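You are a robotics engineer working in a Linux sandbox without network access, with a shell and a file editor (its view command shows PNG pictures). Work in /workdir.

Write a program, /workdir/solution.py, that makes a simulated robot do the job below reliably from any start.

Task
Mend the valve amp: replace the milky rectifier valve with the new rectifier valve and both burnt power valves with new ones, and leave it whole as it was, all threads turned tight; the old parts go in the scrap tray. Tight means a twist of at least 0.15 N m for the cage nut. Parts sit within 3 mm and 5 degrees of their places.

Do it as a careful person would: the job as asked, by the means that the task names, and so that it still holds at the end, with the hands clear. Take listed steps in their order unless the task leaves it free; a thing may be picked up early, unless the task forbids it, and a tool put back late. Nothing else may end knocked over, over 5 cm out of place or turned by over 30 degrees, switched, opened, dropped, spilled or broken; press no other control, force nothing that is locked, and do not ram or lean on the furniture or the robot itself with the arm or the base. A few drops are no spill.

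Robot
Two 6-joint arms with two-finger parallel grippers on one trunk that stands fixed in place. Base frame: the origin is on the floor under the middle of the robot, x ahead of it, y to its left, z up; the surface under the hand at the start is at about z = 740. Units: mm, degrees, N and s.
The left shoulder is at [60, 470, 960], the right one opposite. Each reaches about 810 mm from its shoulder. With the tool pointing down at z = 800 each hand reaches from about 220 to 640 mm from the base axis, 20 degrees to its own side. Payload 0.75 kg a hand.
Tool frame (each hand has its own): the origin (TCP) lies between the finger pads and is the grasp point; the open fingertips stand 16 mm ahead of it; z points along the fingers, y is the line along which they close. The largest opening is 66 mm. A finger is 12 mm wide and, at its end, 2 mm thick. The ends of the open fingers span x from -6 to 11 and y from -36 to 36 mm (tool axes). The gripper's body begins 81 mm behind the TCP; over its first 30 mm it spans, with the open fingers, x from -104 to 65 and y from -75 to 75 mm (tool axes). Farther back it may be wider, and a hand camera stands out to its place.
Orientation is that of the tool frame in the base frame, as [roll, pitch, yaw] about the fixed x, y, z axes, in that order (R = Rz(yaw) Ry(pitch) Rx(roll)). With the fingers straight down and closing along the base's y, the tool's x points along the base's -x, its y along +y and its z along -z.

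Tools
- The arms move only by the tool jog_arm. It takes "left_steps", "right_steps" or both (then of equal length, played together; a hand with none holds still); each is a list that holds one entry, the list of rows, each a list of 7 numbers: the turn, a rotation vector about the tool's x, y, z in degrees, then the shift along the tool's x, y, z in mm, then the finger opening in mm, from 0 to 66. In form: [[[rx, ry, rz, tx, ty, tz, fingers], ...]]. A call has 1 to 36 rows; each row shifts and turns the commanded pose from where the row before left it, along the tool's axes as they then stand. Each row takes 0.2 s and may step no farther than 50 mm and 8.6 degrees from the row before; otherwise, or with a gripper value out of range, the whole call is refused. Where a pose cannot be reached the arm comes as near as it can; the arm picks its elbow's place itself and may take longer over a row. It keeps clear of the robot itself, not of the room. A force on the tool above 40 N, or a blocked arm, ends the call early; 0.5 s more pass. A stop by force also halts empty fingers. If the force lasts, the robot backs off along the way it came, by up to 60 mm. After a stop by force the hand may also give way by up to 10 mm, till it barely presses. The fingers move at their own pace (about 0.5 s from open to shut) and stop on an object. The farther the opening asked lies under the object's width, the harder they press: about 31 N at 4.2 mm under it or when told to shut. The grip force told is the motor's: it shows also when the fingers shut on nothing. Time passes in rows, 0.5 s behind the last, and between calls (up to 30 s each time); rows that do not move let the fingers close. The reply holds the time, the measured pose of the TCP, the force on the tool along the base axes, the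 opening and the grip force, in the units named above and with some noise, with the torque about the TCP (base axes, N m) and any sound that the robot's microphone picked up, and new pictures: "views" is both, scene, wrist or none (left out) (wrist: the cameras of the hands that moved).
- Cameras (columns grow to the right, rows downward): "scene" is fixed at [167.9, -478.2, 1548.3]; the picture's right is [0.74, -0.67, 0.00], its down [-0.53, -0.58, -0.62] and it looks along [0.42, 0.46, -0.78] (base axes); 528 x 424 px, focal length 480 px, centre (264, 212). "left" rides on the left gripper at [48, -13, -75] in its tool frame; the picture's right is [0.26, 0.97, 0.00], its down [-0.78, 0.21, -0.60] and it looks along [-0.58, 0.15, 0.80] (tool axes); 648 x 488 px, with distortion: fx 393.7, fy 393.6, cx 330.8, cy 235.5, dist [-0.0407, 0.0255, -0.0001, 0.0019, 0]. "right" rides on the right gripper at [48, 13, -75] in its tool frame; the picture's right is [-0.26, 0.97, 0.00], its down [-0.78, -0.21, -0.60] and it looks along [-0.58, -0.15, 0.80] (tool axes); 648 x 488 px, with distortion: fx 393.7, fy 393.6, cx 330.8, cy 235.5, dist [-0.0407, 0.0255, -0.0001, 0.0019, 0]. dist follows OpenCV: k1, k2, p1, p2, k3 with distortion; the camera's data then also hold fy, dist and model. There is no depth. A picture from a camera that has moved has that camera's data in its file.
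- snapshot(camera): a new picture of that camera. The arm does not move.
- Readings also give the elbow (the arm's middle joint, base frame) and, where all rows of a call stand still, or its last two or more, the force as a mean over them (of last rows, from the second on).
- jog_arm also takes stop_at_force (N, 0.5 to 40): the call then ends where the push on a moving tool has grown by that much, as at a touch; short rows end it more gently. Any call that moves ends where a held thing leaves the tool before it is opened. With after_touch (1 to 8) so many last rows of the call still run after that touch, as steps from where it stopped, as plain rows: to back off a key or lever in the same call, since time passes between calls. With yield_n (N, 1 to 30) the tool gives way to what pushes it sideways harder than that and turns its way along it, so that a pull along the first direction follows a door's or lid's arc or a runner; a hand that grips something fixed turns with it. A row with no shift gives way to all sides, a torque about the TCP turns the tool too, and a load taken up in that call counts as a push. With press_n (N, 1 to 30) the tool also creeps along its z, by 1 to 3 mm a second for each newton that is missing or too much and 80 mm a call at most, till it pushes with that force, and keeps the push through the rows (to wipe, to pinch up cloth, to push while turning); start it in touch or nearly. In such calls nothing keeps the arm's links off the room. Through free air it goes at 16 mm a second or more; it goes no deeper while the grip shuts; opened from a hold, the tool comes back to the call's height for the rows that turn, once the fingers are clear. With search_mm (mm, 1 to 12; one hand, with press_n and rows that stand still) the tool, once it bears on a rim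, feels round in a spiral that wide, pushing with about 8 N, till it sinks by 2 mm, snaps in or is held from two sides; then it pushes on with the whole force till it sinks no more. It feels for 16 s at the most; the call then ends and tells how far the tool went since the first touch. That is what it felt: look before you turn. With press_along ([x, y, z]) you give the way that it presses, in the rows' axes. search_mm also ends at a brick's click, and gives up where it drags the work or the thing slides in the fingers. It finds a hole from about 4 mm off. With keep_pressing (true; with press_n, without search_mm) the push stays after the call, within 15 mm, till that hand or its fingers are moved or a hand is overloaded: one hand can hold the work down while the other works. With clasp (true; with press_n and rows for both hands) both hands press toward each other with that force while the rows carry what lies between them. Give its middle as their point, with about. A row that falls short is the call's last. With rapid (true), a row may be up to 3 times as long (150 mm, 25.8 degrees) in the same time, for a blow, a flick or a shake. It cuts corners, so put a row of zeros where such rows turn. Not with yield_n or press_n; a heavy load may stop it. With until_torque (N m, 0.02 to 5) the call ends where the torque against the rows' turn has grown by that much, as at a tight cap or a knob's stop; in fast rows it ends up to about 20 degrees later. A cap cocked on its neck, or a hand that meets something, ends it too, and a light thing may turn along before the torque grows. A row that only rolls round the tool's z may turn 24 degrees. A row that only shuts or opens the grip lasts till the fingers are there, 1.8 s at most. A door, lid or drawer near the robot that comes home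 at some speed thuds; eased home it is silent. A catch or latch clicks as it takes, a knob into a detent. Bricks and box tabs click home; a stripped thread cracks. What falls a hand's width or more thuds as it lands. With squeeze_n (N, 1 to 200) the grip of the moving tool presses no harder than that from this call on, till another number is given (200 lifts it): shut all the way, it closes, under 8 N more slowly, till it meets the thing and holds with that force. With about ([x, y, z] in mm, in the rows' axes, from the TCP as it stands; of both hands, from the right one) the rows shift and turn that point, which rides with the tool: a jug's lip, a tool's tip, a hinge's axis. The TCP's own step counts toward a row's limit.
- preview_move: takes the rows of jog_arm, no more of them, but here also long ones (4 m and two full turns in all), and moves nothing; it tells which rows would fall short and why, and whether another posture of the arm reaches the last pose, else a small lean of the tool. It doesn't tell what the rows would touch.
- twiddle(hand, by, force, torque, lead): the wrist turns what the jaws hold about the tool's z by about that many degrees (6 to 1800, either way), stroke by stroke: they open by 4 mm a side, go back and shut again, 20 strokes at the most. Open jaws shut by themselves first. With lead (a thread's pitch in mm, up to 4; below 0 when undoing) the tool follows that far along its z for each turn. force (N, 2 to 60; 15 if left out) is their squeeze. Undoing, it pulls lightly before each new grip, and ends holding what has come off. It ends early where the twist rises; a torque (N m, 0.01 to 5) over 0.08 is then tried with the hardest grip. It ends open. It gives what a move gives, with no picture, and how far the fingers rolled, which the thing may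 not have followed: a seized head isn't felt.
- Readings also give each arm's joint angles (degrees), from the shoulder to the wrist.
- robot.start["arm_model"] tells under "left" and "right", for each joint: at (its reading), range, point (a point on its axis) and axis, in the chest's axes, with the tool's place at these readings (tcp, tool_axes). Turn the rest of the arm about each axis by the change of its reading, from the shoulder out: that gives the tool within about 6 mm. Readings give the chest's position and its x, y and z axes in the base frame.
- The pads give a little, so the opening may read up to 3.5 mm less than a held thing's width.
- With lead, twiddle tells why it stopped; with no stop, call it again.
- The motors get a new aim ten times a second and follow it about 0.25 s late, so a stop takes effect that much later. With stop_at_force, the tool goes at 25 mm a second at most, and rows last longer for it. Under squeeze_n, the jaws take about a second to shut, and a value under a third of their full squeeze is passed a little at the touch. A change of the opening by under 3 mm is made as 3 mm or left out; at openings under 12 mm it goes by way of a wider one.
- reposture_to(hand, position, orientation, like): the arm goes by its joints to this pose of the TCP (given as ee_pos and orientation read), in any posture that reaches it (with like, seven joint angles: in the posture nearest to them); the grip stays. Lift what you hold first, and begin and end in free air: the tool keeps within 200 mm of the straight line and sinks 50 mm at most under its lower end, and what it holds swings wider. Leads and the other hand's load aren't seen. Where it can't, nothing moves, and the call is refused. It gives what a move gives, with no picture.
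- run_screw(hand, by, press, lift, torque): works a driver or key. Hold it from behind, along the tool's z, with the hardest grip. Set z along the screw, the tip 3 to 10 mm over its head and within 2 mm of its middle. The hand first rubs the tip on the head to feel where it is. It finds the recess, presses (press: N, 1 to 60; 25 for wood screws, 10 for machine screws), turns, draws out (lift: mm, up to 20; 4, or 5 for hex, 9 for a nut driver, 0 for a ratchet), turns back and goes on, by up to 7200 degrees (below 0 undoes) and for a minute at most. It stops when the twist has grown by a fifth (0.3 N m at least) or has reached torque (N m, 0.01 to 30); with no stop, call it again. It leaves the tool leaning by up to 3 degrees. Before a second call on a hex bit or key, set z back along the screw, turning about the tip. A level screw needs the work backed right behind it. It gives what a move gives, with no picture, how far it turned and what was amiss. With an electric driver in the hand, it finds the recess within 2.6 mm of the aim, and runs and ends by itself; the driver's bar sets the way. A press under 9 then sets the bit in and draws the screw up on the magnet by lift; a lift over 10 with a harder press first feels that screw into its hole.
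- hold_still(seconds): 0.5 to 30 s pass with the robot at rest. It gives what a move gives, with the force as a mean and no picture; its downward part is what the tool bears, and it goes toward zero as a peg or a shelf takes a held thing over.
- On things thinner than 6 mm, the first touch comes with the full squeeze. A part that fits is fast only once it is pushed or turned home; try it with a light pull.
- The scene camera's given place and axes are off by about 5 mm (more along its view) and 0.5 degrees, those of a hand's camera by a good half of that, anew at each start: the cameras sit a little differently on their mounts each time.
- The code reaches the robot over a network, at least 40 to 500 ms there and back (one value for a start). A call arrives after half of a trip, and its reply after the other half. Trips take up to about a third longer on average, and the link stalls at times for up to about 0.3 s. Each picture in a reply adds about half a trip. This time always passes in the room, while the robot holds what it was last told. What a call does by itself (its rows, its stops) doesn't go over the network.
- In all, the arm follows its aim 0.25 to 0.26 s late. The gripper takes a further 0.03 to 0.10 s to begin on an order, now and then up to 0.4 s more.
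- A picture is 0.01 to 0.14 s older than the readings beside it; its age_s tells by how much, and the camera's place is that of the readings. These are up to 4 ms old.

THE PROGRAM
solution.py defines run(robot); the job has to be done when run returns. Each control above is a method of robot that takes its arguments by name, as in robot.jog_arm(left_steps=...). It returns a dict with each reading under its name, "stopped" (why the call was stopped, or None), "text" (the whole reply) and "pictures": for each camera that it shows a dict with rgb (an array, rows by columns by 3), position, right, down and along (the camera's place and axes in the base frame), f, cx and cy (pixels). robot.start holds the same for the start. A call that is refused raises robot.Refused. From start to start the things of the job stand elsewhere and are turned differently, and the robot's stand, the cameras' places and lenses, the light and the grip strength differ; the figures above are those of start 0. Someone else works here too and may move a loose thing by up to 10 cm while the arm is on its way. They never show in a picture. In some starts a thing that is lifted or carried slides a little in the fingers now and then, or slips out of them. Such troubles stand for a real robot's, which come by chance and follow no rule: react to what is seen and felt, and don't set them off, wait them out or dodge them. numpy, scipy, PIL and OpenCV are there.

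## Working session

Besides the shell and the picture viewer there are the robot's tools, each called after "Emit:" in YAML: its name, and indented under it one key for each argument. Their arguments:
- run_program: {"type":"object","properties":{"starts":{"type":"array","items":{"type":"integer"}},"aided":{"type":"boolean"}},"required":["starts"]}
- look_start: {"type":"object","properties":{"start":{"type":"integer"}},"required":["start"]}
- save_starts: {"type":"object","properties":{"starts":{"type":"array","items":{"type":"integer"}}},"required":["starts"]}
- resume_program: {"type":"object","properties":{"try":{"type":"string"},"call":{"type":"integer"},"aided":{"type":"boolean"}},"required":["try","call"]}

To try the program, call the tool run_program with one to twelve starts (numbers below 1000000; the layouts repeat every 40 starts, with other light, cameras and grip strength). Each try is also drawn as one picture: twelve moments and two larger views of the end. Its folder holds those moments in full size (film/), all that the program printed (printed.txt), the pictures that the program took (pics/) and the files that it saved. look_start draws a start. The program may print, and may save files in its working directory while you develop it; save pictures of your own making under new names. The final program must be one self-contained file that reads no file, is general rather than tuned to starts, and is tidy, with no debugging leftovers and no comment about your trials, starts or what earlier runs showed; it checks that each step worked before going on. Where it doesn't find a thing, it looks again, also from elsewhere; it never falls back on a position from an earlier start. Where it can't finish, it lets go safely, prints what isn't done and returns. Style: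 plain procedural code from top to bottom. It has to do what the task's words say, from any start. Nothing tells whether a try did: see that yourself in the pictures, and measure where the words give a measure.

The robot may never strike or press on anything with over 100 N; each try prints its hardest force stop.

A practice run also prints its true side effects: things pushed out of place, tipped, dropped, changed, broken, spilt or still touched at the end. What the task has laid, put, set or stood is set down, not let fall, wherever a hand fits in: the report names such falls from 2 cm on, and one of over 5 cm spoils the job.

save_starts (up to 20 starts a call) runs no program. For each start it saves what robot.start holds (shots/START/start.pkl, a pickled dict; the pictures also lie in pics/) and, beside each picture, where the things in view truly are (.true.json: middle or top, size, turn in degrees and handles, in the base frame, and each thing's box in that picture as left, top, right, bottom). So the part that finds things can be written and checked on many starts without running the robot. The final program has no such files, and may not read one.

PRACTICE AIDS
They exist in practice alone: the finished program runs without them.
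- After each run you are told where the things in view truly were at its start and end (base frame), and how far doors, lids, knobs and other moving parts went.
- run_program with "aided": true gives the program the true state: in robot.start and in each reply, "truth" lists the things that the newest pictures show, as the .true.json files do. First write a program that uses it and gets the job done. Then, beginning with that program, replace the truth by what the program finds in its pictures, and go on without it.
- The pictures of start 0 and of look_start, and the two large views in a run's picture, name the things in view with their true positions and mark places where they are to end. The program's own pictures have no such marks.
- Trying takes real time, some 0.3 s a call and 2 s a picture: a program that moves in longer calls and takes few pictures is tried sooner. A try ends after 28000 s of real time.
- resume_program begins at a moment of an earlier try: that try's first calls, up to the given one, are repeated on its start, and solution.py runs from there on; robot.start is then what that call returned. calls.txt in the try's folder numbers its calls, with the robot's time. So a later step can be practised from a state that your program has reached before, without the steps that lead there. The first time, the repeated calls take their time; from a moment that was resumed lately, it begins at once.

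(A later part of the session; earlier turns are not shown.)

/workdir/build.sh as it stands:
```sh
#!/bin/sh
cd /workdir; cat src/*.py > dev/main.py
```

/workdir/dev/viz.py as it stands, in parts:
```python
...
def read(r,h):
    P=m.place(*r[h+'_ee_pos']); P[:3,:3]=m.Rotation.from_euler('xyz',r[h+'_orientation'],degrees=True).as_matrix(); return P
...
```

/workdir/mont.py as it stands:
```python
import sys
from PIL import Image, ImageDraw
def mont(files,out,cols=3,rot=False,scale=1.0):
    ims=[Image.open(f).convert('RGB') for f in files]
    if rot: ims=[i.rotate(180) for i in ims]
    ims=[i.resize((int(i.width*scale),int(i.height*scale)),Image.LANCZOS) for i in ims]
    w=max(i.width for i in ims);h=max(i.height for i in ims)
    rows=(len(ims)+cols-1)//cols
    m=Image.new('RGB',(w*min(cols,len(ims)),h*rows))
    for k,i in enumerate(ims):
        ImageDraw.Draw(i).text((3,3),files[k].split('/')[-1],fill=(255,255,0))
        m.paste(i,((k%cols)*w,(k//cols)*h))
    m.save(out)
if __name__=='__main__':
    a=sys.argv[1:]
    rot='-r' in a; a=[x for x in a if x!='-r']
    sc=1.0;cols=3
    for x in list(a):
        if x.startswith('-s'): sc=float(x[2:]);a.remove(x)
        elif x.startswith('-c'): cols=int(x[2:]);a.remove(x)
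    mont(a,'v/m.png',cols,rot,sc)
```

View /workdir/runs/071_start6/film.png

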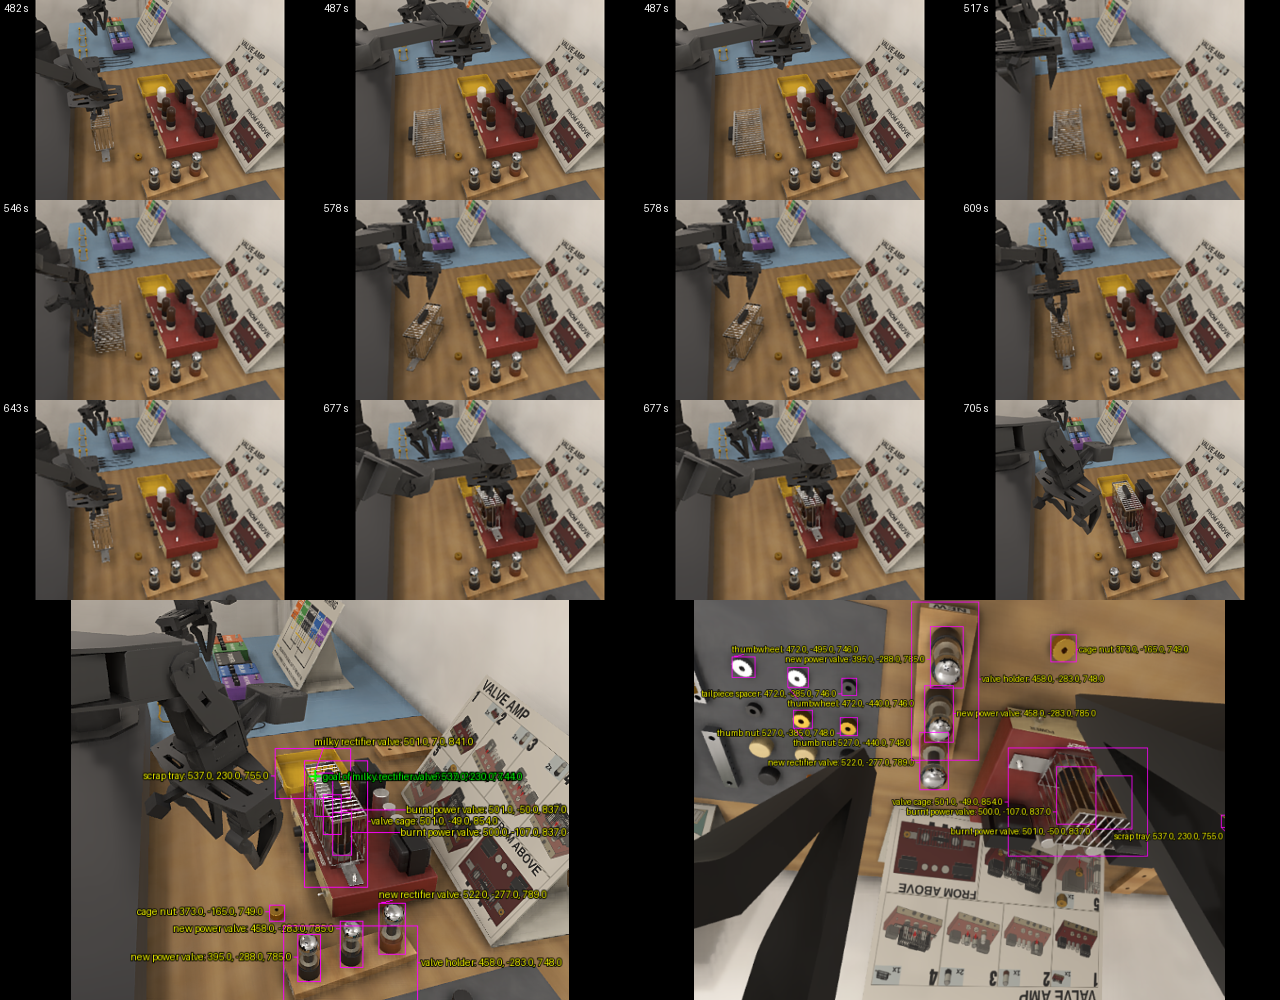

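```bash
cd /workdir; ./build.sh; cp dev/main.py solution.py; cp solution.py bak/solution_072.py; awk 'length>130' solution.py; python3 -m pyflakes solution.py 2>/dev/null; grep -n -E "open\(|import " solution.py
```

```text
1:import cv2
2:import numpy as np
3:from scipy.spatial import ConvexHull
4:from scipy.spatial.transform import Rotation
```

Emit:
run_program:
  starts: [170,171,172,173,174,175,176,177,178,179]

```text
start 170: the program ran to its end; ended at 1119 s after 456 calls; force stops 0; side effects: none; picture: runs/072_start170/film.png
truly, at the start (base frame, mm): valve cage middle [501.0, -50.0, 854.0], turned -90.0 degrees; new rectifier valve middle [549.0, -261.0, 789.0], turned -69.0 degrees; new power valve middle [490.0, -285.0, 785.0], turned -69.0 degrees; new power valve middle [430.0, -308.0, 785.0], turned -69.0 degrees; cage nut middle [501.0, -174.0, 806.0], turned -90.0 degrees; milky rectifier valve middle [501.0, 7.0, 841.0], turned -90.0 degrees; burnt power valve middle [501.0, -50.0, 837.0], turned -90.0 degrees; burnt power valve middle [501.0, -107.0, 837.0], turned -90.0 degrees; scrap tray top [537.0, 230.0, 744.0], turned -90.0 degrees; valve holder middle [490.0, -285.0, 748.0], turned -69.0 degrees; valve amplifier middle [540.0, -50.0, 800.0], turned -90.0 degrees; scrap tray middle [537.0, 230.0, 755.0], turned -90.0 degrees; tailpiece spacer middle [472.0, -385.0, 746.0], turned -90.0 degrees
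truly, at the end (base frame, mm): valve cage middle [502.0, -50.0, 854.0], turned -90.0 degrees; new rectifier valve middle [502.0, 8.0, 841.0], turned -90.0 degrees; new power valve middle [502.0, -49.0, 837.0], turned -90.0 degrees; new power valve middle [502.0, -106.0, 837.0], turned -90.0 degrees; cage nut middle [502.0, -173.0, 806.0], turned 108.0 degrees; milky rectifier valve middle [542.0, 269.0, 761.0], turned 87.0 degrees; burnt power valve middle [542.0, 231.0, 759.0], turned 72.0 degrees; burnt power valve middle [543.0, 190.0, 759.0], turned 88.0 degrees; scrap tray top [537.0, 228.0, 744.0], turned -90.0 degrees; tailpiece spacer middle [472.0, -385.0, 746.0], turned -90.0 degrees; valve holder middle [500.0, -281.0, 748.0], turned -68.0 degrees; thumbwheel middle [472.0, -440.0, 746.0], turned -90.0 degrees; power plug middle [310.0, 515.0, 746.0], turned 80.0 degrees; thumb nut middle [527.0, -385.0, 748.0], turned -90.0 degrees; scrap tray middle [537.0, 228.0, 755.0], turned -90.0 degrees; thumbwheel middle [472.0, -495.0, 746.0], turned -90.0 degrees
The amp is mended.

start 171: the program ran to its end; ended at 1339 s after 520 calls; force stops 0; side effects: none; picture: runs/072_start171/film.png
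truly, at the start (base frame, mm): valve cage middle [501.0, -50.0, 854.0], turned -90.0 degrees; new rectifier valve middle [487.0, -291.0, 789.0], turned -100.0 degrees; new power valve middle [424.0, -280.0, 785.0], turned -100.0 degrees; new power valve middle [361.0, -270.0, 785.0], turned -100.0 degrees; cage nut middle [501.0, -174.0, 806.0], turned -90.0 degrees; milky rectifier valve middle [501.0, 7.0, 841.0], turned -90.0 degrees; burnt power valve middle [501.0, -50.0, 837.0], turned -90.0 degrees; burnt power valve middle [501.0, -107.0, 837.0], turned -90.0 degrees; scrap tray top [537.0, 230.0, 744.0], turned -90.0 degrees; valve holder middle [424.0, -280.0, 748.0], turned -100.0 degrees; tailpiece spacer middle [472.0, -385.0, 746.0], turned -90.0 degrees; thumb nut middle [527.0, -385.0, 748.0], turned -90.0 degrees; thumbwheel middle [472.0, -440.0, 746.0], turned -90.0 degrees; thumb nut middle [527.0, -440.0, 748.0], turned -90.0 degrees; tone knob middle [582.0, -385.0, 750.0], turned -90.0 degrees; valve amplifier middle [540.0, -50.0, 800.0], turned -90.0 degrees
truly, at the end (base frame, mm): valve cage middle [503.0, -50.0, 854.0], turned -89.0 degrees; new rectifier valve middle [502.0, 7.0, 841.0], turned -90.0 degrees; new power valve middle [503.0, -50.0, 837.0], turned -90.0 degrees; new power valve middle [503.0, -107.0, 837.0], turned -89.0 degrees; cage nut middle [504.0, -174.0, 806.0], turned 79.0 degrees; milky rectifier valve middle [542.0, 267.0, 761.0], turned 87.0 degrees; burnt power valve middle [543.0, 228.0, 759.0], turned 83.0 degrees; burnt power valve middle [543.0, 188.0, 759.0], turned 87.0 degrees; scrap tray top [537.0, 228.0, 744.0], turned -90.0 degrees; valve holder middle [436.0, -277.0, 748.0], turned -99.0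 degrees; tailpiece spacer middle [472.0, -385.0, 746.0], turned -90.0 degrees; thumbwheel middle [472.0, -440.0, 746.0], turned -90.0 degrees; thumb nut middle [527.0, -385.0, 748.0], turned -90.0 degrees; scrap tray middle [537.0, 228.0, 755.0], turned -90.0 degrees; thumb nut middle [527.0, -440.0, 748.0], turned -90.0 degrees; thumbwheel middle [472.0, -495.0, 746.0], turned -90.0 degrees
Trouble: the nut isn't where it was.
The amp is mended.

start 172: the program ran to its end; ended at 1290 s after 488 calls; force stops 0; side effects: none; picture: runs/072_start172/film.png
truly, at the start (base frame, mm): valve cage middle [501.0, -50.0, 854.0], turned -90.0 degrees; new rectifier valve middle [527.0, -285.0, 789.0], turned -105.0 degrees; new power valve middle [465.0, -268.0, 785.0], turned -105.0 degrees; new power valve middle [404.0, -251.0, 785.0], turned -105.0 degrees; cage nut middle [501.0, -174.0, 806.0], turned -90.0 degrees; milky rectifier valve middle [501.0, 7.0, 841.0], turned -90.0 degrees; burnt power valve middle [501.0, -50.0, 837.0], turned -90.0 degrees; burnt power valve middle [501.0, -107.0, 837.0], turned -90.0 degrees; scrap tray top [537.0, 230.0, 744.0], turned -90.0 degrees; valve holder middle [465.0, -268.0, 748.0], turned -105.0 degrees; tailpiece spacer middle [472.0, -385.0, 746.0], turned -90.0 degrees; thumb nut middle [527.0, -385.0, 748.0], turned -90.0 degrees; thumbwheel middle [472.0, -440.0, 746.0], turned -90.0 degrees; valve amplifier middle [540.0, -50.0, 800.0], turned -90.0 degrees; thumb nut middle [527.0, -440.0, 748.0], turned -90.0 degrees; tone knob middle [582.0, -385.0, 750.0], turned -90.0 degrees
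truly, at the end (base frame, mm): valve cage middle [500.0, -49.0, 854.0], turned -91.0 degrees; new rectifier valve middle [500.0, 8.0, 841.0], turned -91.0 degrees; new power valve middle [500.0, -49.0, 837.0], turned -92.0 degrees; new power valve middle [499.0, -106.0, 837.0], turned -91.0 degrees; cage nut middle [498.0, -173.0, 806.0], turned 92.0 degrees; milky rectifier valve middle [543.0, 271.0, 761.0], turned 84.0 degrees; burnt power valve middle [542.0, 231.0, 759.0], turned 81.0 degrees; burnt power valve middle [545.0, 191.0, 759.0], turned 87.0 degrees; scrap tray top [537.0, 229.0, 744.0], turned -90.0 degrees; valve holder middle [474.0, -263.0, 748.0], turned -105.0 degrees; tailpiece spacer middle [472.0, -385.0, 746.0], turned -90.0 degrees; power plug middle [310.0, 515.0, 746.0], turned 80.0 degrees; thumbwheel middle [472.0, -440.0, 746.0], turned -90.0 degrees; scrap tray middle [537.0, 229.0, 755.0], turned -90.0 degrees; thumb nut middle [527.0, -385.0, 748.0], turned -90.0 degrees; power lead middle [409.0, 535.0, 743.0]
Trouble: the right arm was stopped: stopped in row 18 (right hand): the held thing left the tool; the commanded pose is now the measured one.
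Trouble: the right arm was stopped: stopped in row 1 (right hand): the held thing left the tool; the commanded pose is now the measured one.
The amp is mended.

start 173: the program ran to its end; ended at 1152 s after 440 calls; force stops 0; side effects: none; picture: runs/072_start173/film.png
truly, at the start (base frame, mm): valve cage middle [501.0, -50.0, 854.0], turned -90.0 degrees; new rectifier valve middle [573.0, -260.0, 789.0], turned -87.0 degrees; new power valve middle [509.0, -263.0, 785.0], turned -87.0 degrees; new power valve middle [445.0, -267.0, 785.0], turned -87.0 degrees; cage nut middle [501.0, -174.0, 806.0], turned -90.0 degrees; milky rectifier valve middle [501.0, 7.0, 841.0], turned -90.0 degrees; burnt power valve middle [501.0, -50.0, 837.0], turned -90.0 degrees; burnt power valve middle [501.0, -107.0, 837.0], turned -90.0 degrees; scrap tray top [537.0, 230.0, 744.0], turned -90.0 degrees; valve holder middle [509.0, -263.0, 748.0], turned -87.0 degrees; valve amplifier middle [540.0, -50.0, 800.0], turned -90.0 degrees; tailpiece spacer middle [472.0, -385.0, 746.0], turned -90.0 degrees; thumb nut middle [527.0, -385.0, 748.0], turned -90.0 degrees
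truly, at the end (base frame, mm): valve cage middle [501.0, -50.0, 854.0], turned -90.0 degrees; new rectifier valve middle [501.0, 8.0, 841.0], turned -90.0 degrees; new power valve middle [501.0, -49.0, 837.0], turned -91.0 degrees; new power valve middle [501.0, -106.0, 837.0], turned -91.0 degrees; cage nut middle [501.0, -173.0, 806.0], turned 78.0 degrees; milky rectifier valve middle [543.0, 271.0, 761.0], turned 83.0 degrees; burnt power valve middle [541.0, 232.0, 759.0], turned 85.0 degrees; burnt power valve middle [543.0, 192.0, 759.0], turned 87.0 degrees; scrap tray top [537.0, 230.0, 744.0], turned -90.0 degrees; tailpiece spacer middle [472.0, -385.0, 746.0], turned -90.0 degrees; power plug middle [310.0, 515.0, 746.0], turned 80.0 degrees; valve holder middle [519.0, -260.0, 748.0], turned -86.0 degrees; thumbwheel middle [472.0, -440.0, 746.0], turned -90.0 degrees; scrap tray middle [537.0, 230.0, 755.0], turned -90.0 degrees; thumb nut middle [527.0, -385.0, 748.0], turned -90.0 degrees; power plug middle [310.0, 555.0, 746.0], turned -60.0 degrees
The amp is mended.

start 174: the program ran to its end; ended at 1147 s after 435 calls; force stops 0; side effects: none; picture: runs/072_start174/film.png
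truly, at the start (base frame, mm): valve cage middle [501.0, -50.0, 854.0], turned -90.0 degrees; new rectifier valve middle [571.0, -272.0, 789.0], turned -86.0 degrees; new power valve middle [507.0, -277.0, 785.0], turned -86.0 degrees; new power valve middle [443.0, -281.0, 785.0], turned -86.0 degrees; cage nut middle [501.0, -174.0, 806.0], turned -90.0 degrees; milky rectifier valve middle [501.0, 7.0, 841.0], turned -90.0 degrees; burnt power valve middle [501.0, -50.0, 837.0], turned -90.0 degrees; burnt power valve middle [501.0, -107.0, 837.0], turned -90.0 degrees; scrap tray top [537.0, 230.0, 744.0], turned -90.0 degrees; valve amplifier middle [540.0, -50.0, 800.0], turned -90.0 degrees; valve holder middle [507.0, -277.0, 748.0], turned -86.0 degrees; scrap tray middle [537.0, 230.0, 755.0], turned -90.0 degrees
truly, at the end (base frame, mm): valve cage middle [502.0, -50.0, 854.0], turned -90.0 degrees; new rectifier valve middle [501.0, 7.0, 841.0], turned -91.0 degrees; new power valve middle [501.0, -50.0, 837.0], turned -91.0 degrees; new power valve middle [501.0, -107.0, 837.0], turned -91.0 degrees; cage nut middle [501.0, -174.0, 806.0], turned -26.0 degrees; milky rectifier valve middle [539.0, 266.0, 761.0], turned 85.0 degrees; burnt power valve middle [541.0, 229.0, 759.0], turned 73.0 degrees; burnt power valve middle [543.0, 185.0, 759.0], turned 88.0 degrees; scrap tray top [536.0, 225.0, 744.0], turned -89.0 degrees; tailpiece spacer middle [472.0, -385.0, 746.0], turned -90.0 degrees; thumbwheel middle [472.0, -440.0, 746.0], turned -90.0 degrees; valve holder middle [518.0, -273.0, 748.0], turned -86.0 degrees; thumb nut middle [527.0, -385.0, 748.0], turned -90.0 degrees; thumbwheel middle [472.0, -495.0, 746.0], turned -90.0 degrees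; thumb nut middle [527.0, -440.0, 748.0], turned -90.0 degrees; scrap tray middle [536.0, 225.0, 755.0], turned -89.0 degrees
The amp is mended.

start 175: the program ran to its end; ended at 1072 s after 438 calls; force stops 0; side effects: none; picture: runs/072_start175/film.png
truly, at the start (base frame, mm): valve cage middle [501.0, -50.0, 854.0], turned -90.0 degrees; new rectifier valve middle [599.0, -286.0, 789.0], turned -82.0 degrees; new power valve middle [536.0, -294.0, 785.0], turned -82.0 degrees; new power valve middle [472.0, -303.0, 785.0], turned -82.0 degrees; cage nut middle [501.0, -174.0, 806.0], turned -90.0 degrees; milky rectifier valve middle [501.0, 7.0, 841.0], turned -90.0 degrees; burnt power valve middle [501.0, -50.0, 837.0], turned -90.0 degrees; burnt power valve middle [501.0, -107.0, 837.0], turned -90.0 degrees; scrap tray top [537.0, 230.0, 744.0], turned -90.0 degrees; valve amplifier middle [540.0, -50.0, 800.0], turned -90.0 degrees; valve holder middle [536.0, -294.0, 748.0], turned -82.0 degrees; tailpiece spacer middle [472.0, -385.0, 746.0], turned -90.0 degrees; scrap tray middle [537.0, 230.0, 755.0], turned -90.0 degrees; thumb nut middle [527.0, -385.0, 748.0], turned -90.0 degrees
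truly, at the end (base frame, mm): valve cage middle [500.0, -49.0, 854.0], turned -91.0 degrees; new rectifier valve middle [501.0, 8.0, 841.0], turned -91.0 degrees; new power valve middle [500.0, -49.0, 837.0], turned -91.0 degrees; new power valve middle [500.0, -106.0, 837.0], turned -91.0 degrees; cage nut middle [499.0, -173.0, 806.0], turned 170.0 degrees; milky rectifier valve middle [543.0, 270.0, 761.0], turned 84.0 degrees; burnt power valve middle [543.0, 231.0, 759.0], turned 83.0 degrees; burnt power valve middle [542.0, 192.0, 759.0], turned 88.0 degrees; scrap tray top [537.0, 230.0, 744.0], turned -90.0 degrees; tailpiece spacer middle [472.0, -385.0, 746.0], turned -90.0 degrees; power plug middle [310.0, 515.0, 746.0], turned 80.0 degrees; thumbwheel middle [472.0, -440.0, 746.0], turned -90.0 degrees; valve holder middle [543.0, -291.0, 748.0], turned -81.0 degrees; thumb nut middle [527.0, -385.0, 748.0], turned -90.0 degrees; scrap tray middle [537.0, 230.0, 755.0], turned -90.0 degrees; thumb nut middle [527.0, -440.0, 748.0], turned -90.0 degrees
The amp is mended.

start 176: the program ran to its end; ended at 1083 s after 447 calls; force stops 0; side effects: none; picture: runs/072_start176/film.png
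truly, at the start (base frame, mm): valve cage middle [501.0, -50.0, 854.0], turned -90.0 degrees; new rectifier valve middle [595.0, -272.0, 789.0], turned -97.0 degrees; new power valve middle [532.0, -264.0, 785.0], turned -97.0 degrees; new power valve middle [468.0, -257.0, 785.0], turned -97.0 degrees; cage nut middle [501.0, -174.0, 806.0], turned -90.0 degrees; milky rectifier valve middle [501.0, 7.0, 841.0], turned -90.0 degrees; burnt power valve middle [501.0, -50.0, 837.0], turned -90.0 degrees; burnt power valve middle [501.0, -107.0, 837.0], turned -90.0 degrees; scrap tray top [537.0, 230.0, 744.0], turned -90.0 degrees; valve amplifier middle [540.0, -50.0, 800.0], turned -90.0 degrees; valve holder middle [532.0, -264.0, 748.0], turned -97.0 degrees; scrap tray middle [537.0, 230.0, 755.0], turned -90.0 degrees
truly, at the end (base frame, mm): valve cage middle [501.0, -49.0, 854.0], turned -90.0 degrees; new rectifier valve middle [501.0, 8.0, 841.0], turned -91.0 degrees; new power valve middle [500.0, -49.0, 837.0], turned -91.0 degrees; new power valve middle [500.0, -106.0, 837.0], turned -91.0 degrees; cage nut middle [499.0, -173.0, 806.0], turned 79.0 degrees; milky rectifier valve middle [544.0, 271.0, 761.0], turned 80.0 degrees; burnt power valve middle [545.0, 231.0, 759.0], turned 86.0 degrees; burnt power valve middle [544.0, 190.0, 759.0], turned 87.0 degrees; scrap tray top [537.0, 229.0, 744.0], turned -90.0 degrees; tailpiece spacer middle [472.0, -385.0, 746.0], turned -90.0 degrees; thumbwheel middle [472.0, -440.0, 746.0], turned -90.0 degrees; valve holder middle [539.0, -259.0, 748.0], turned -95.0 degrees; thumb nut middle [527.0, -385.0, 748.0], turned -90.0 degrees; scrap tray middle [537.0, 229.0, 755.0], turned -90.0 degrees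; thumbwheel middle [472.0, -495.0, 746.0], turned -90.0 degrees; thumb nut middle [527.0, -440.0, 748.0], turned -90.0 degrees
The amp is mended.

start 177: the program ran to its end; ended at 1118 s after 436 calls; force stops 0; side effects: none; picture: runs/072_start177/film.png
truly, at the start (base frame, mm): valve cage middle [501.0, -50.0, 854.0], turned -90.0 degrees; new rectifier valve middle [567.0, -294.0, 789.0], turned -107.0 degrees; new power valve middle [506.0, -275.0, 785.0], turned -107.0 degrees; new power valve middle [445.0, -256.0, 785.0], turned -107.0 degrees; cage nut middle [501.0, -174.0, 806.0], turned -90.0 degrees; milky rectifier valve middle [501.0, 7.0, 841.0], turned -90.0 degrees; burnt power valve middle [501.0, -50.0, 837.0], turned -90.0 degrees; burnt power valve middle [501.0, -107.0, 837.0], turned -90.0 degrees; scrap tray top [537.0, 230.0, 744.0], turned -90.0 degrees; valve holder middle [506.0, -275.0, 748.0], turned -107.0 degrees; tailpiece spacer middle [472.0, -385.0, 746.0], turned -90.0 degrees; thumb nut middle [527.0, -385.0, 748.0], turned -90.0 degrees; valve amplifier middle [540.0, -50.0, 800.0], turned -90.0 degrees; thumbwheel middle [472.0, -440.0, 746.0], turned -90.0 degrees; scrap tray middle [537.0, 230.0, 755.0], turned -90.0 degrees; thumb nut middle [527.0, -440.0, 748.0], turned -90.0 degrees
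truly, at the end (base frame, mm): valve cage middle [502.0, -50.0, 854.0], turned -90.0 degrees; new rectifier valve middle [501.0, 7.0, 841.0], turned -90.0 degrees; new power valve middle [501.0, -50.0, 837.0], turned -91.0 degrees; new power valve middle [501.0, -107.0, 837.0], turned -90.0 degrees; cage nut middle [501.0, -174.0, 806.0], turned 169.0 degrees; milky rectifier valve middle [541.0, 269.0, 761.0], turned 81.0 degrees; burnt power valve middle [541.0, 231.0, 759.0], turned 80.0 degrees; burnt power valve middle [542.0, 188.0, 759.0], turned 88.0 degrees; scrap tray top [537.0, 228.0, 744.0], turned -89.0 degrees; tailpiece spacer middle [472.0, -385.0, 746.0], turned -90.0 degrees; valve holder middle [516.0, -272.0, 748.0], turned -106.0 degrees; thumbwheel middle [472.0, -440.0, 746.0], turned -90.0 degrees; thumb nut middle [527.0, -385.0, 748.0], turned -90.0 degrees; scrap tray middle [537.0, 228.0, 755.0], turned -89.0 degrees; thumb nut middle [527.0, -440.0, 748.0], turned -90.0 degrees; thumbwheel middle [472.0, -495.0, 746.0], turned -90.0 degrees
The amp is mended.

start 178: the program ran to its end; ended at 1134 s after 458 calls; force stops 0; side effects: none; picture: runs/072_start178/film.png
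truly, at the start (base frame, mm): valve cage middle [501.0, -50.0, 854.0], turned -90.0 degrees; new rectifier valve middle [517.0, -275.0, 789.0], turned -75.0 degrees; new power valve middle [455.0, -292.0, 785.0], turned -75.0 degrees; new power valve middle [393.0, -308.0, 785.0], turned -75.0 degrees; cage nut middle [501.0, -174.0, 806.0], turned -90.0 degrees; milky rectifier valve middle [501.0, 7.0, 841.0], turned -90.0 degrees; burnt power valve middle [501.0, -50.0, 837.0], turned -90.0 degrees; burnt power valve middle [501.0, -107.0, 837.0], turned -90.0 degrees; scrap tray top [537.0, 230.0, 744.0], turned -90.0 degrees; valve amplifier middle [540.0, -50.0, 800.0], turned -90.0 degrees; scrap tray middle [537.0, 230.0, 755.0], turned -90.0 degrees; valve holder middle [455.0, -292.0, 748.0], turned -75.0 degrees
truly, at the end (base frame, mm): valve cage middle [501.0, -49.0, 854.0], turned -90.0 degrees; new rectifier valve middle [501.0, 8.0, 841.0], turned -90.0 degrees; new power valve middle [500.0, -49.0, 837.0], turned -91.0 degrees; new power valve middle [500.0, -106.0, 837.0], turned -91.0 degrees; cage nut middle [499.0, -173.0, 806.0], turned 79.0 degrees; milky rectifier valve middle [544.0, 268.0, 761.0], turned 80.0 degrees; burnt power valve middle [547.0, 232.0, 759.0], turned 71.0 degrees; burnt power valve middle [545.0, 187.0, 759.0], turned 87.0 degrees; scrap tray top [537.0, 226.0, 744.0], turned -90.0 degrees; valve holder middle [463.0, -288.0, 748.0], turned -75.0 degrees; tailpiece spacer middle [472.0, -385.0, 746.0], turned -90.0 degrees; thumbwheel middle [472.0, -440.0, 746.0], turned -90.0 degrees; power plug middle [310.0, 515.0, 746.0], turned 80.0 degrees; scrap tray middle [537.0, 226.0, 755.0], turned -90.0 degrees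; thumb nut middle [527.0, -385.0, 748.0], turned -90.0 degrees; thumbwheel middle [472.0, -495.0, 746.0], turned -90.0 degrees
The amp is mended.

start 179: the program ran to its end; ended at 1112 s after 447 calls; force stops 0; side effects: none; picture: runs/072_start179/film.png
truly, at the start (base frame, mm): valve cage middle [501.0, -50.0, 854.0], turned -90.0 degrees; new rectifier valve middle [580.0, -309.0, 789.0], turned -89.0 degrees; new power valve middle [516.0, -309.0, 785.0], turned -89.0 degrees; new power valve middle [452.0, -310.0, 785.0], turned -89.0 degrees; cage nut middle [501.0, -174.0, 806.0], turned -90.0 degrees; milky rectifier valve middle [501.0, 7.0, 841.0], turned -90.0 degrees; burnt power valve middle [501.0, -50.0, 837.0], turned -90.0 degrees; burnt power valve middle [501.0, -107.0, 837.0], turned -90.0 degrees; scrap tray top [537.0, 230.0, 744.0], turned -90.0 degrees; valve amplifier middle [540.0, -50.0, 800.0], turned -90.0 degrees; valve holder middle [516.0, -309.0, 748.0], turned -89.0 degrees; scrap tray middle [537.0, 230.0, 755.0], turned -90.0 degrees; tailpiece spacer middle [472.0, -385.0, 746.0], turned -90.0 degrees
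truly, at the end (base frame, mm): valve cage middle [501.0, -49.0, 854.0], turned -91.0 degrees; new rectifier valve middle [501.0, 7.0, 841.0], turned -91.0 degrees; new power valve middle [500.0, -50.0, 837.0], turned -91.0 degrees; new power valve middle [500.0, -107.0, 837.0], turned -90.0 degrees; cage nut middle [500.0, -174.0, 806.0], turned 48.0 degrees; milky rectifier valve middle [541.0, 271.0, 761.0], turned 85.0 degrees; burnt power valve middle [542.0, 231.0, 759.0], turned 83.0 degrees; burnt power valve middle [541.0, 192.0, 759.0], turned 88.0 degrees; scrap tray top [537.0, 230.0, 744.0], turned -90.0 degrees; tailpiece spacer middle [472.0, -385.0, 746.0], turned -90.0 degrees; power plug middle [310.0, 515.0, 746.0], turned 80.0 degrees; valve holder middle [526.0, -306.0, 748.0], turned -88.0 degrees; thumbwheel middle [472.0, -440.0, 746.0], turned -90.0 degrees; scrap tray middle [537.0, 230.0, 755.0], turned -90.0 degrees; thumb nut middle [527.0, -385.0, 748.0], turned -90.0 degrees; power plug middle [310.0, 555.0, 746.0], turned -60.0 degrees
The amp is mended.
```

View /workdir/runs/072_start172/film.png

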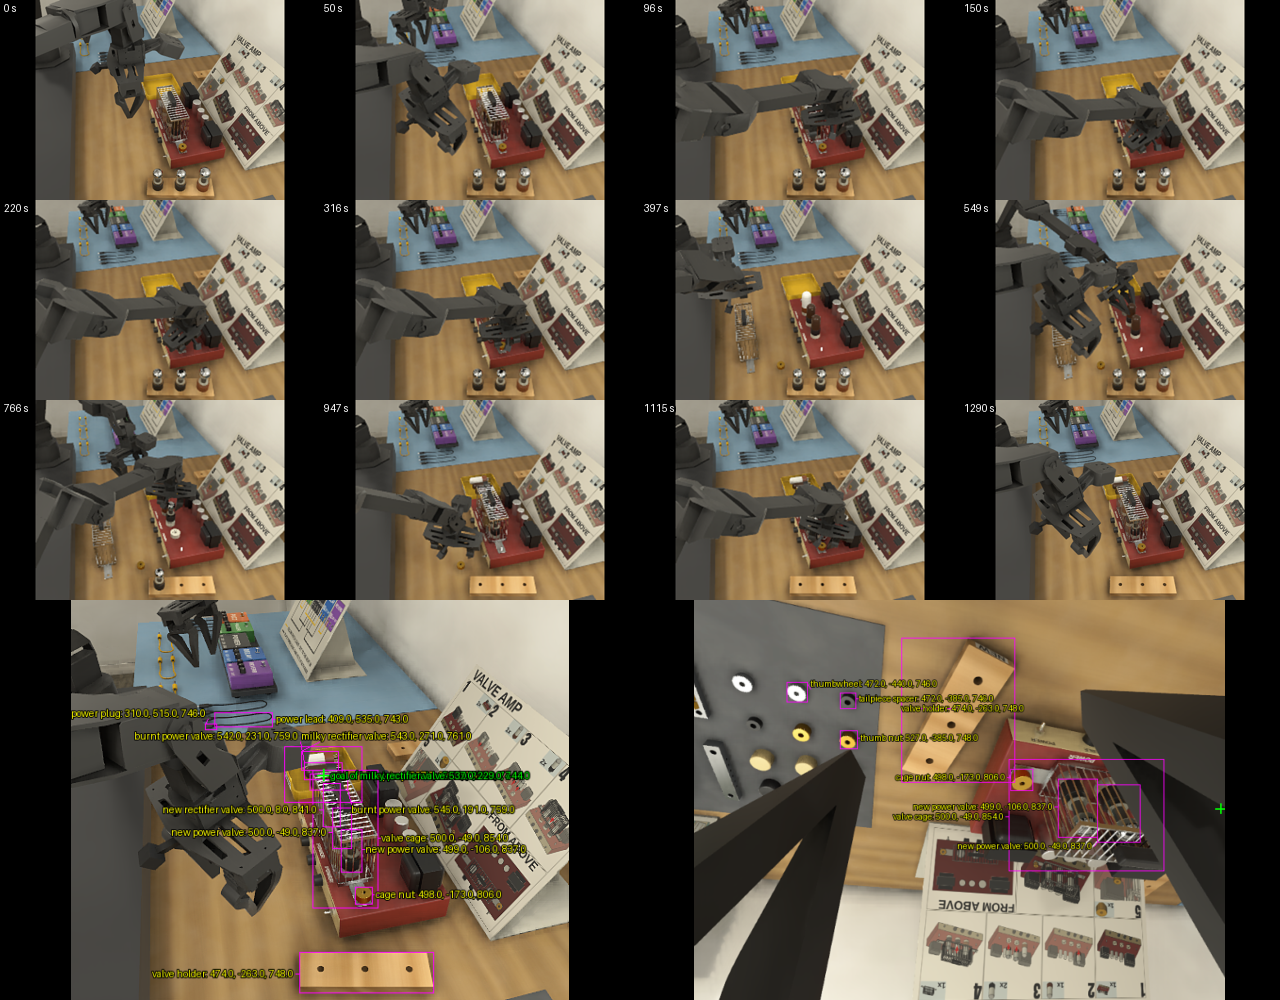

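```bash
cd /workdir; ls runs/072_start172/film; grep -v -E "jog_arm$|snapshot$|hold_still$" runs/072_start172/calls.txt | head; python3 mont.py -c5 $(for s in 170 171 172 173 174 175 176 177 178 179; do ls runs/072_start$s/film/* | tail -1; done)
```

```text
00_0s.png
01_50s.png
02_96s.png
03_150s.png
04_220s.png
05_316s.png
06_397s.png
07_549s.png
08_766s.png
09_947s.png
10_1115s.png
11_1290s.png
```

View /workdir/v/m.png

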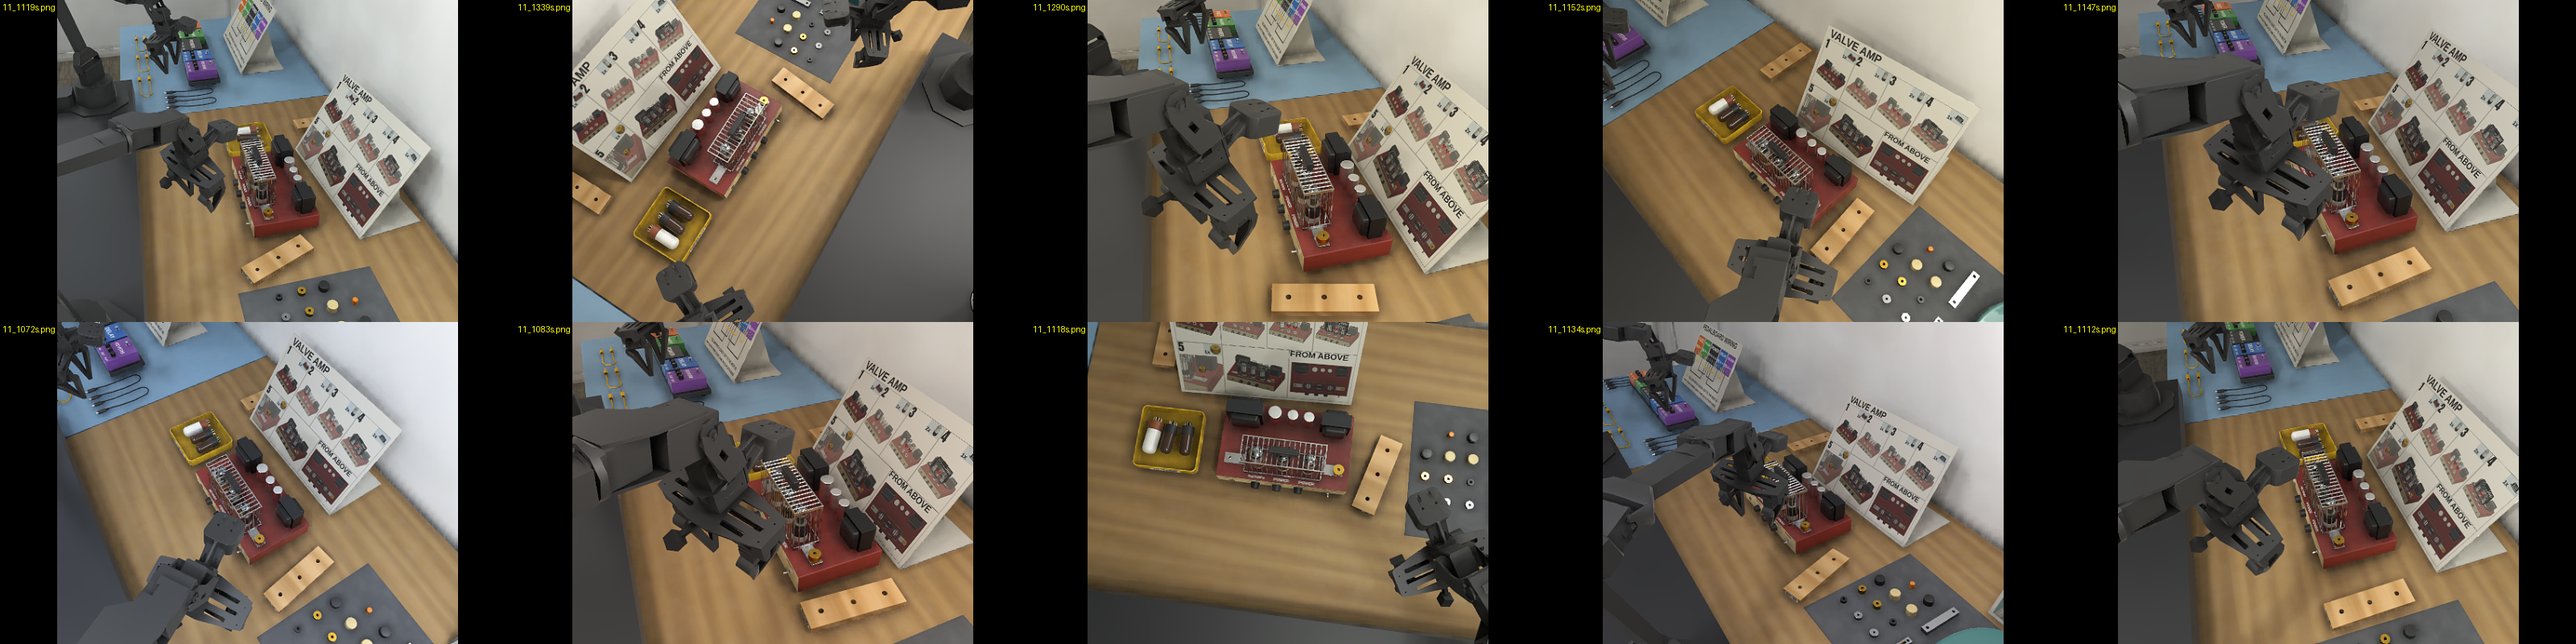

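```bash
cd /workdir; for s in 171 172; do echo $s; ls runs/072_start$s/pics | grep png | wc -l; python3 - <<EOF
import re
L=[l.split() for l in open('runs/072_start$s/calls.txt') if l[0].isdigit()]
for a,b in zip(L,L[1:]):
    if b[3]=='hold_still' or float(b[1])-float(a[1])>20: print(' '.join(b),f"(+{float(b[1])-float(a[1]):.0f})",end='; ')
print()
EOF
done
```

```text
171
115
19 49.0 s hold_still (+9); 20 50.4 s hold_still (+1); 406 1002.7 s hold_still (+3); 407 1004.0 s hold_still (+1); 
172
99
19 50.2 s hold_still (+10); 20 51.4 s hold_still (+1); 123 391.3 s hold_still (+1); 124 392.5 s hold_still (+1); 382 967.8 s hold_still (+1); 383 969.0 s hold_still (+1); 
```

```bash
cd /workdir; python3 - <<'EOF'
import ast,difflib
def fns(p): 
    s=open(p).read(); return {n.name:ast.get_source_segment(s,n) for n in ast.parse(s).body if isinstance(n,ast.FunctionDef)}
a,b=fns('bak/solution_044.py'),fns('solution.py')
for k in 'twirl','tighten_nut':
    print(k,'same' if a[k]==b[k] else '\n'.join(l for l in difflib.unified_diff(a[k].splitlines(),b[k].splitlines(),lineterm='',n=0)))
EOF
cmp solution.py bak/solution_072.py && echo same file
```

```text
twirl --- 
+++ 
@@ -6 +6 @@
-    aim, half = aim_for(arm, joints_for(arm, pose)), np.eye(6)[5] * 30 * way
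+    aim, half = aim_for(arm, joints_for(arm, pose)), HALF_STROKE * way
tighten_nut --- 
+++ 
@@ -11 +11 @@
-        if firm and nut["pose"][2, 3] < NUT_HOME[2, 3] + 1.8:
+        if firm and nut["pose"][2, 3] < NUT_HOME[2, 3] + THREAD / 2:
same file
```

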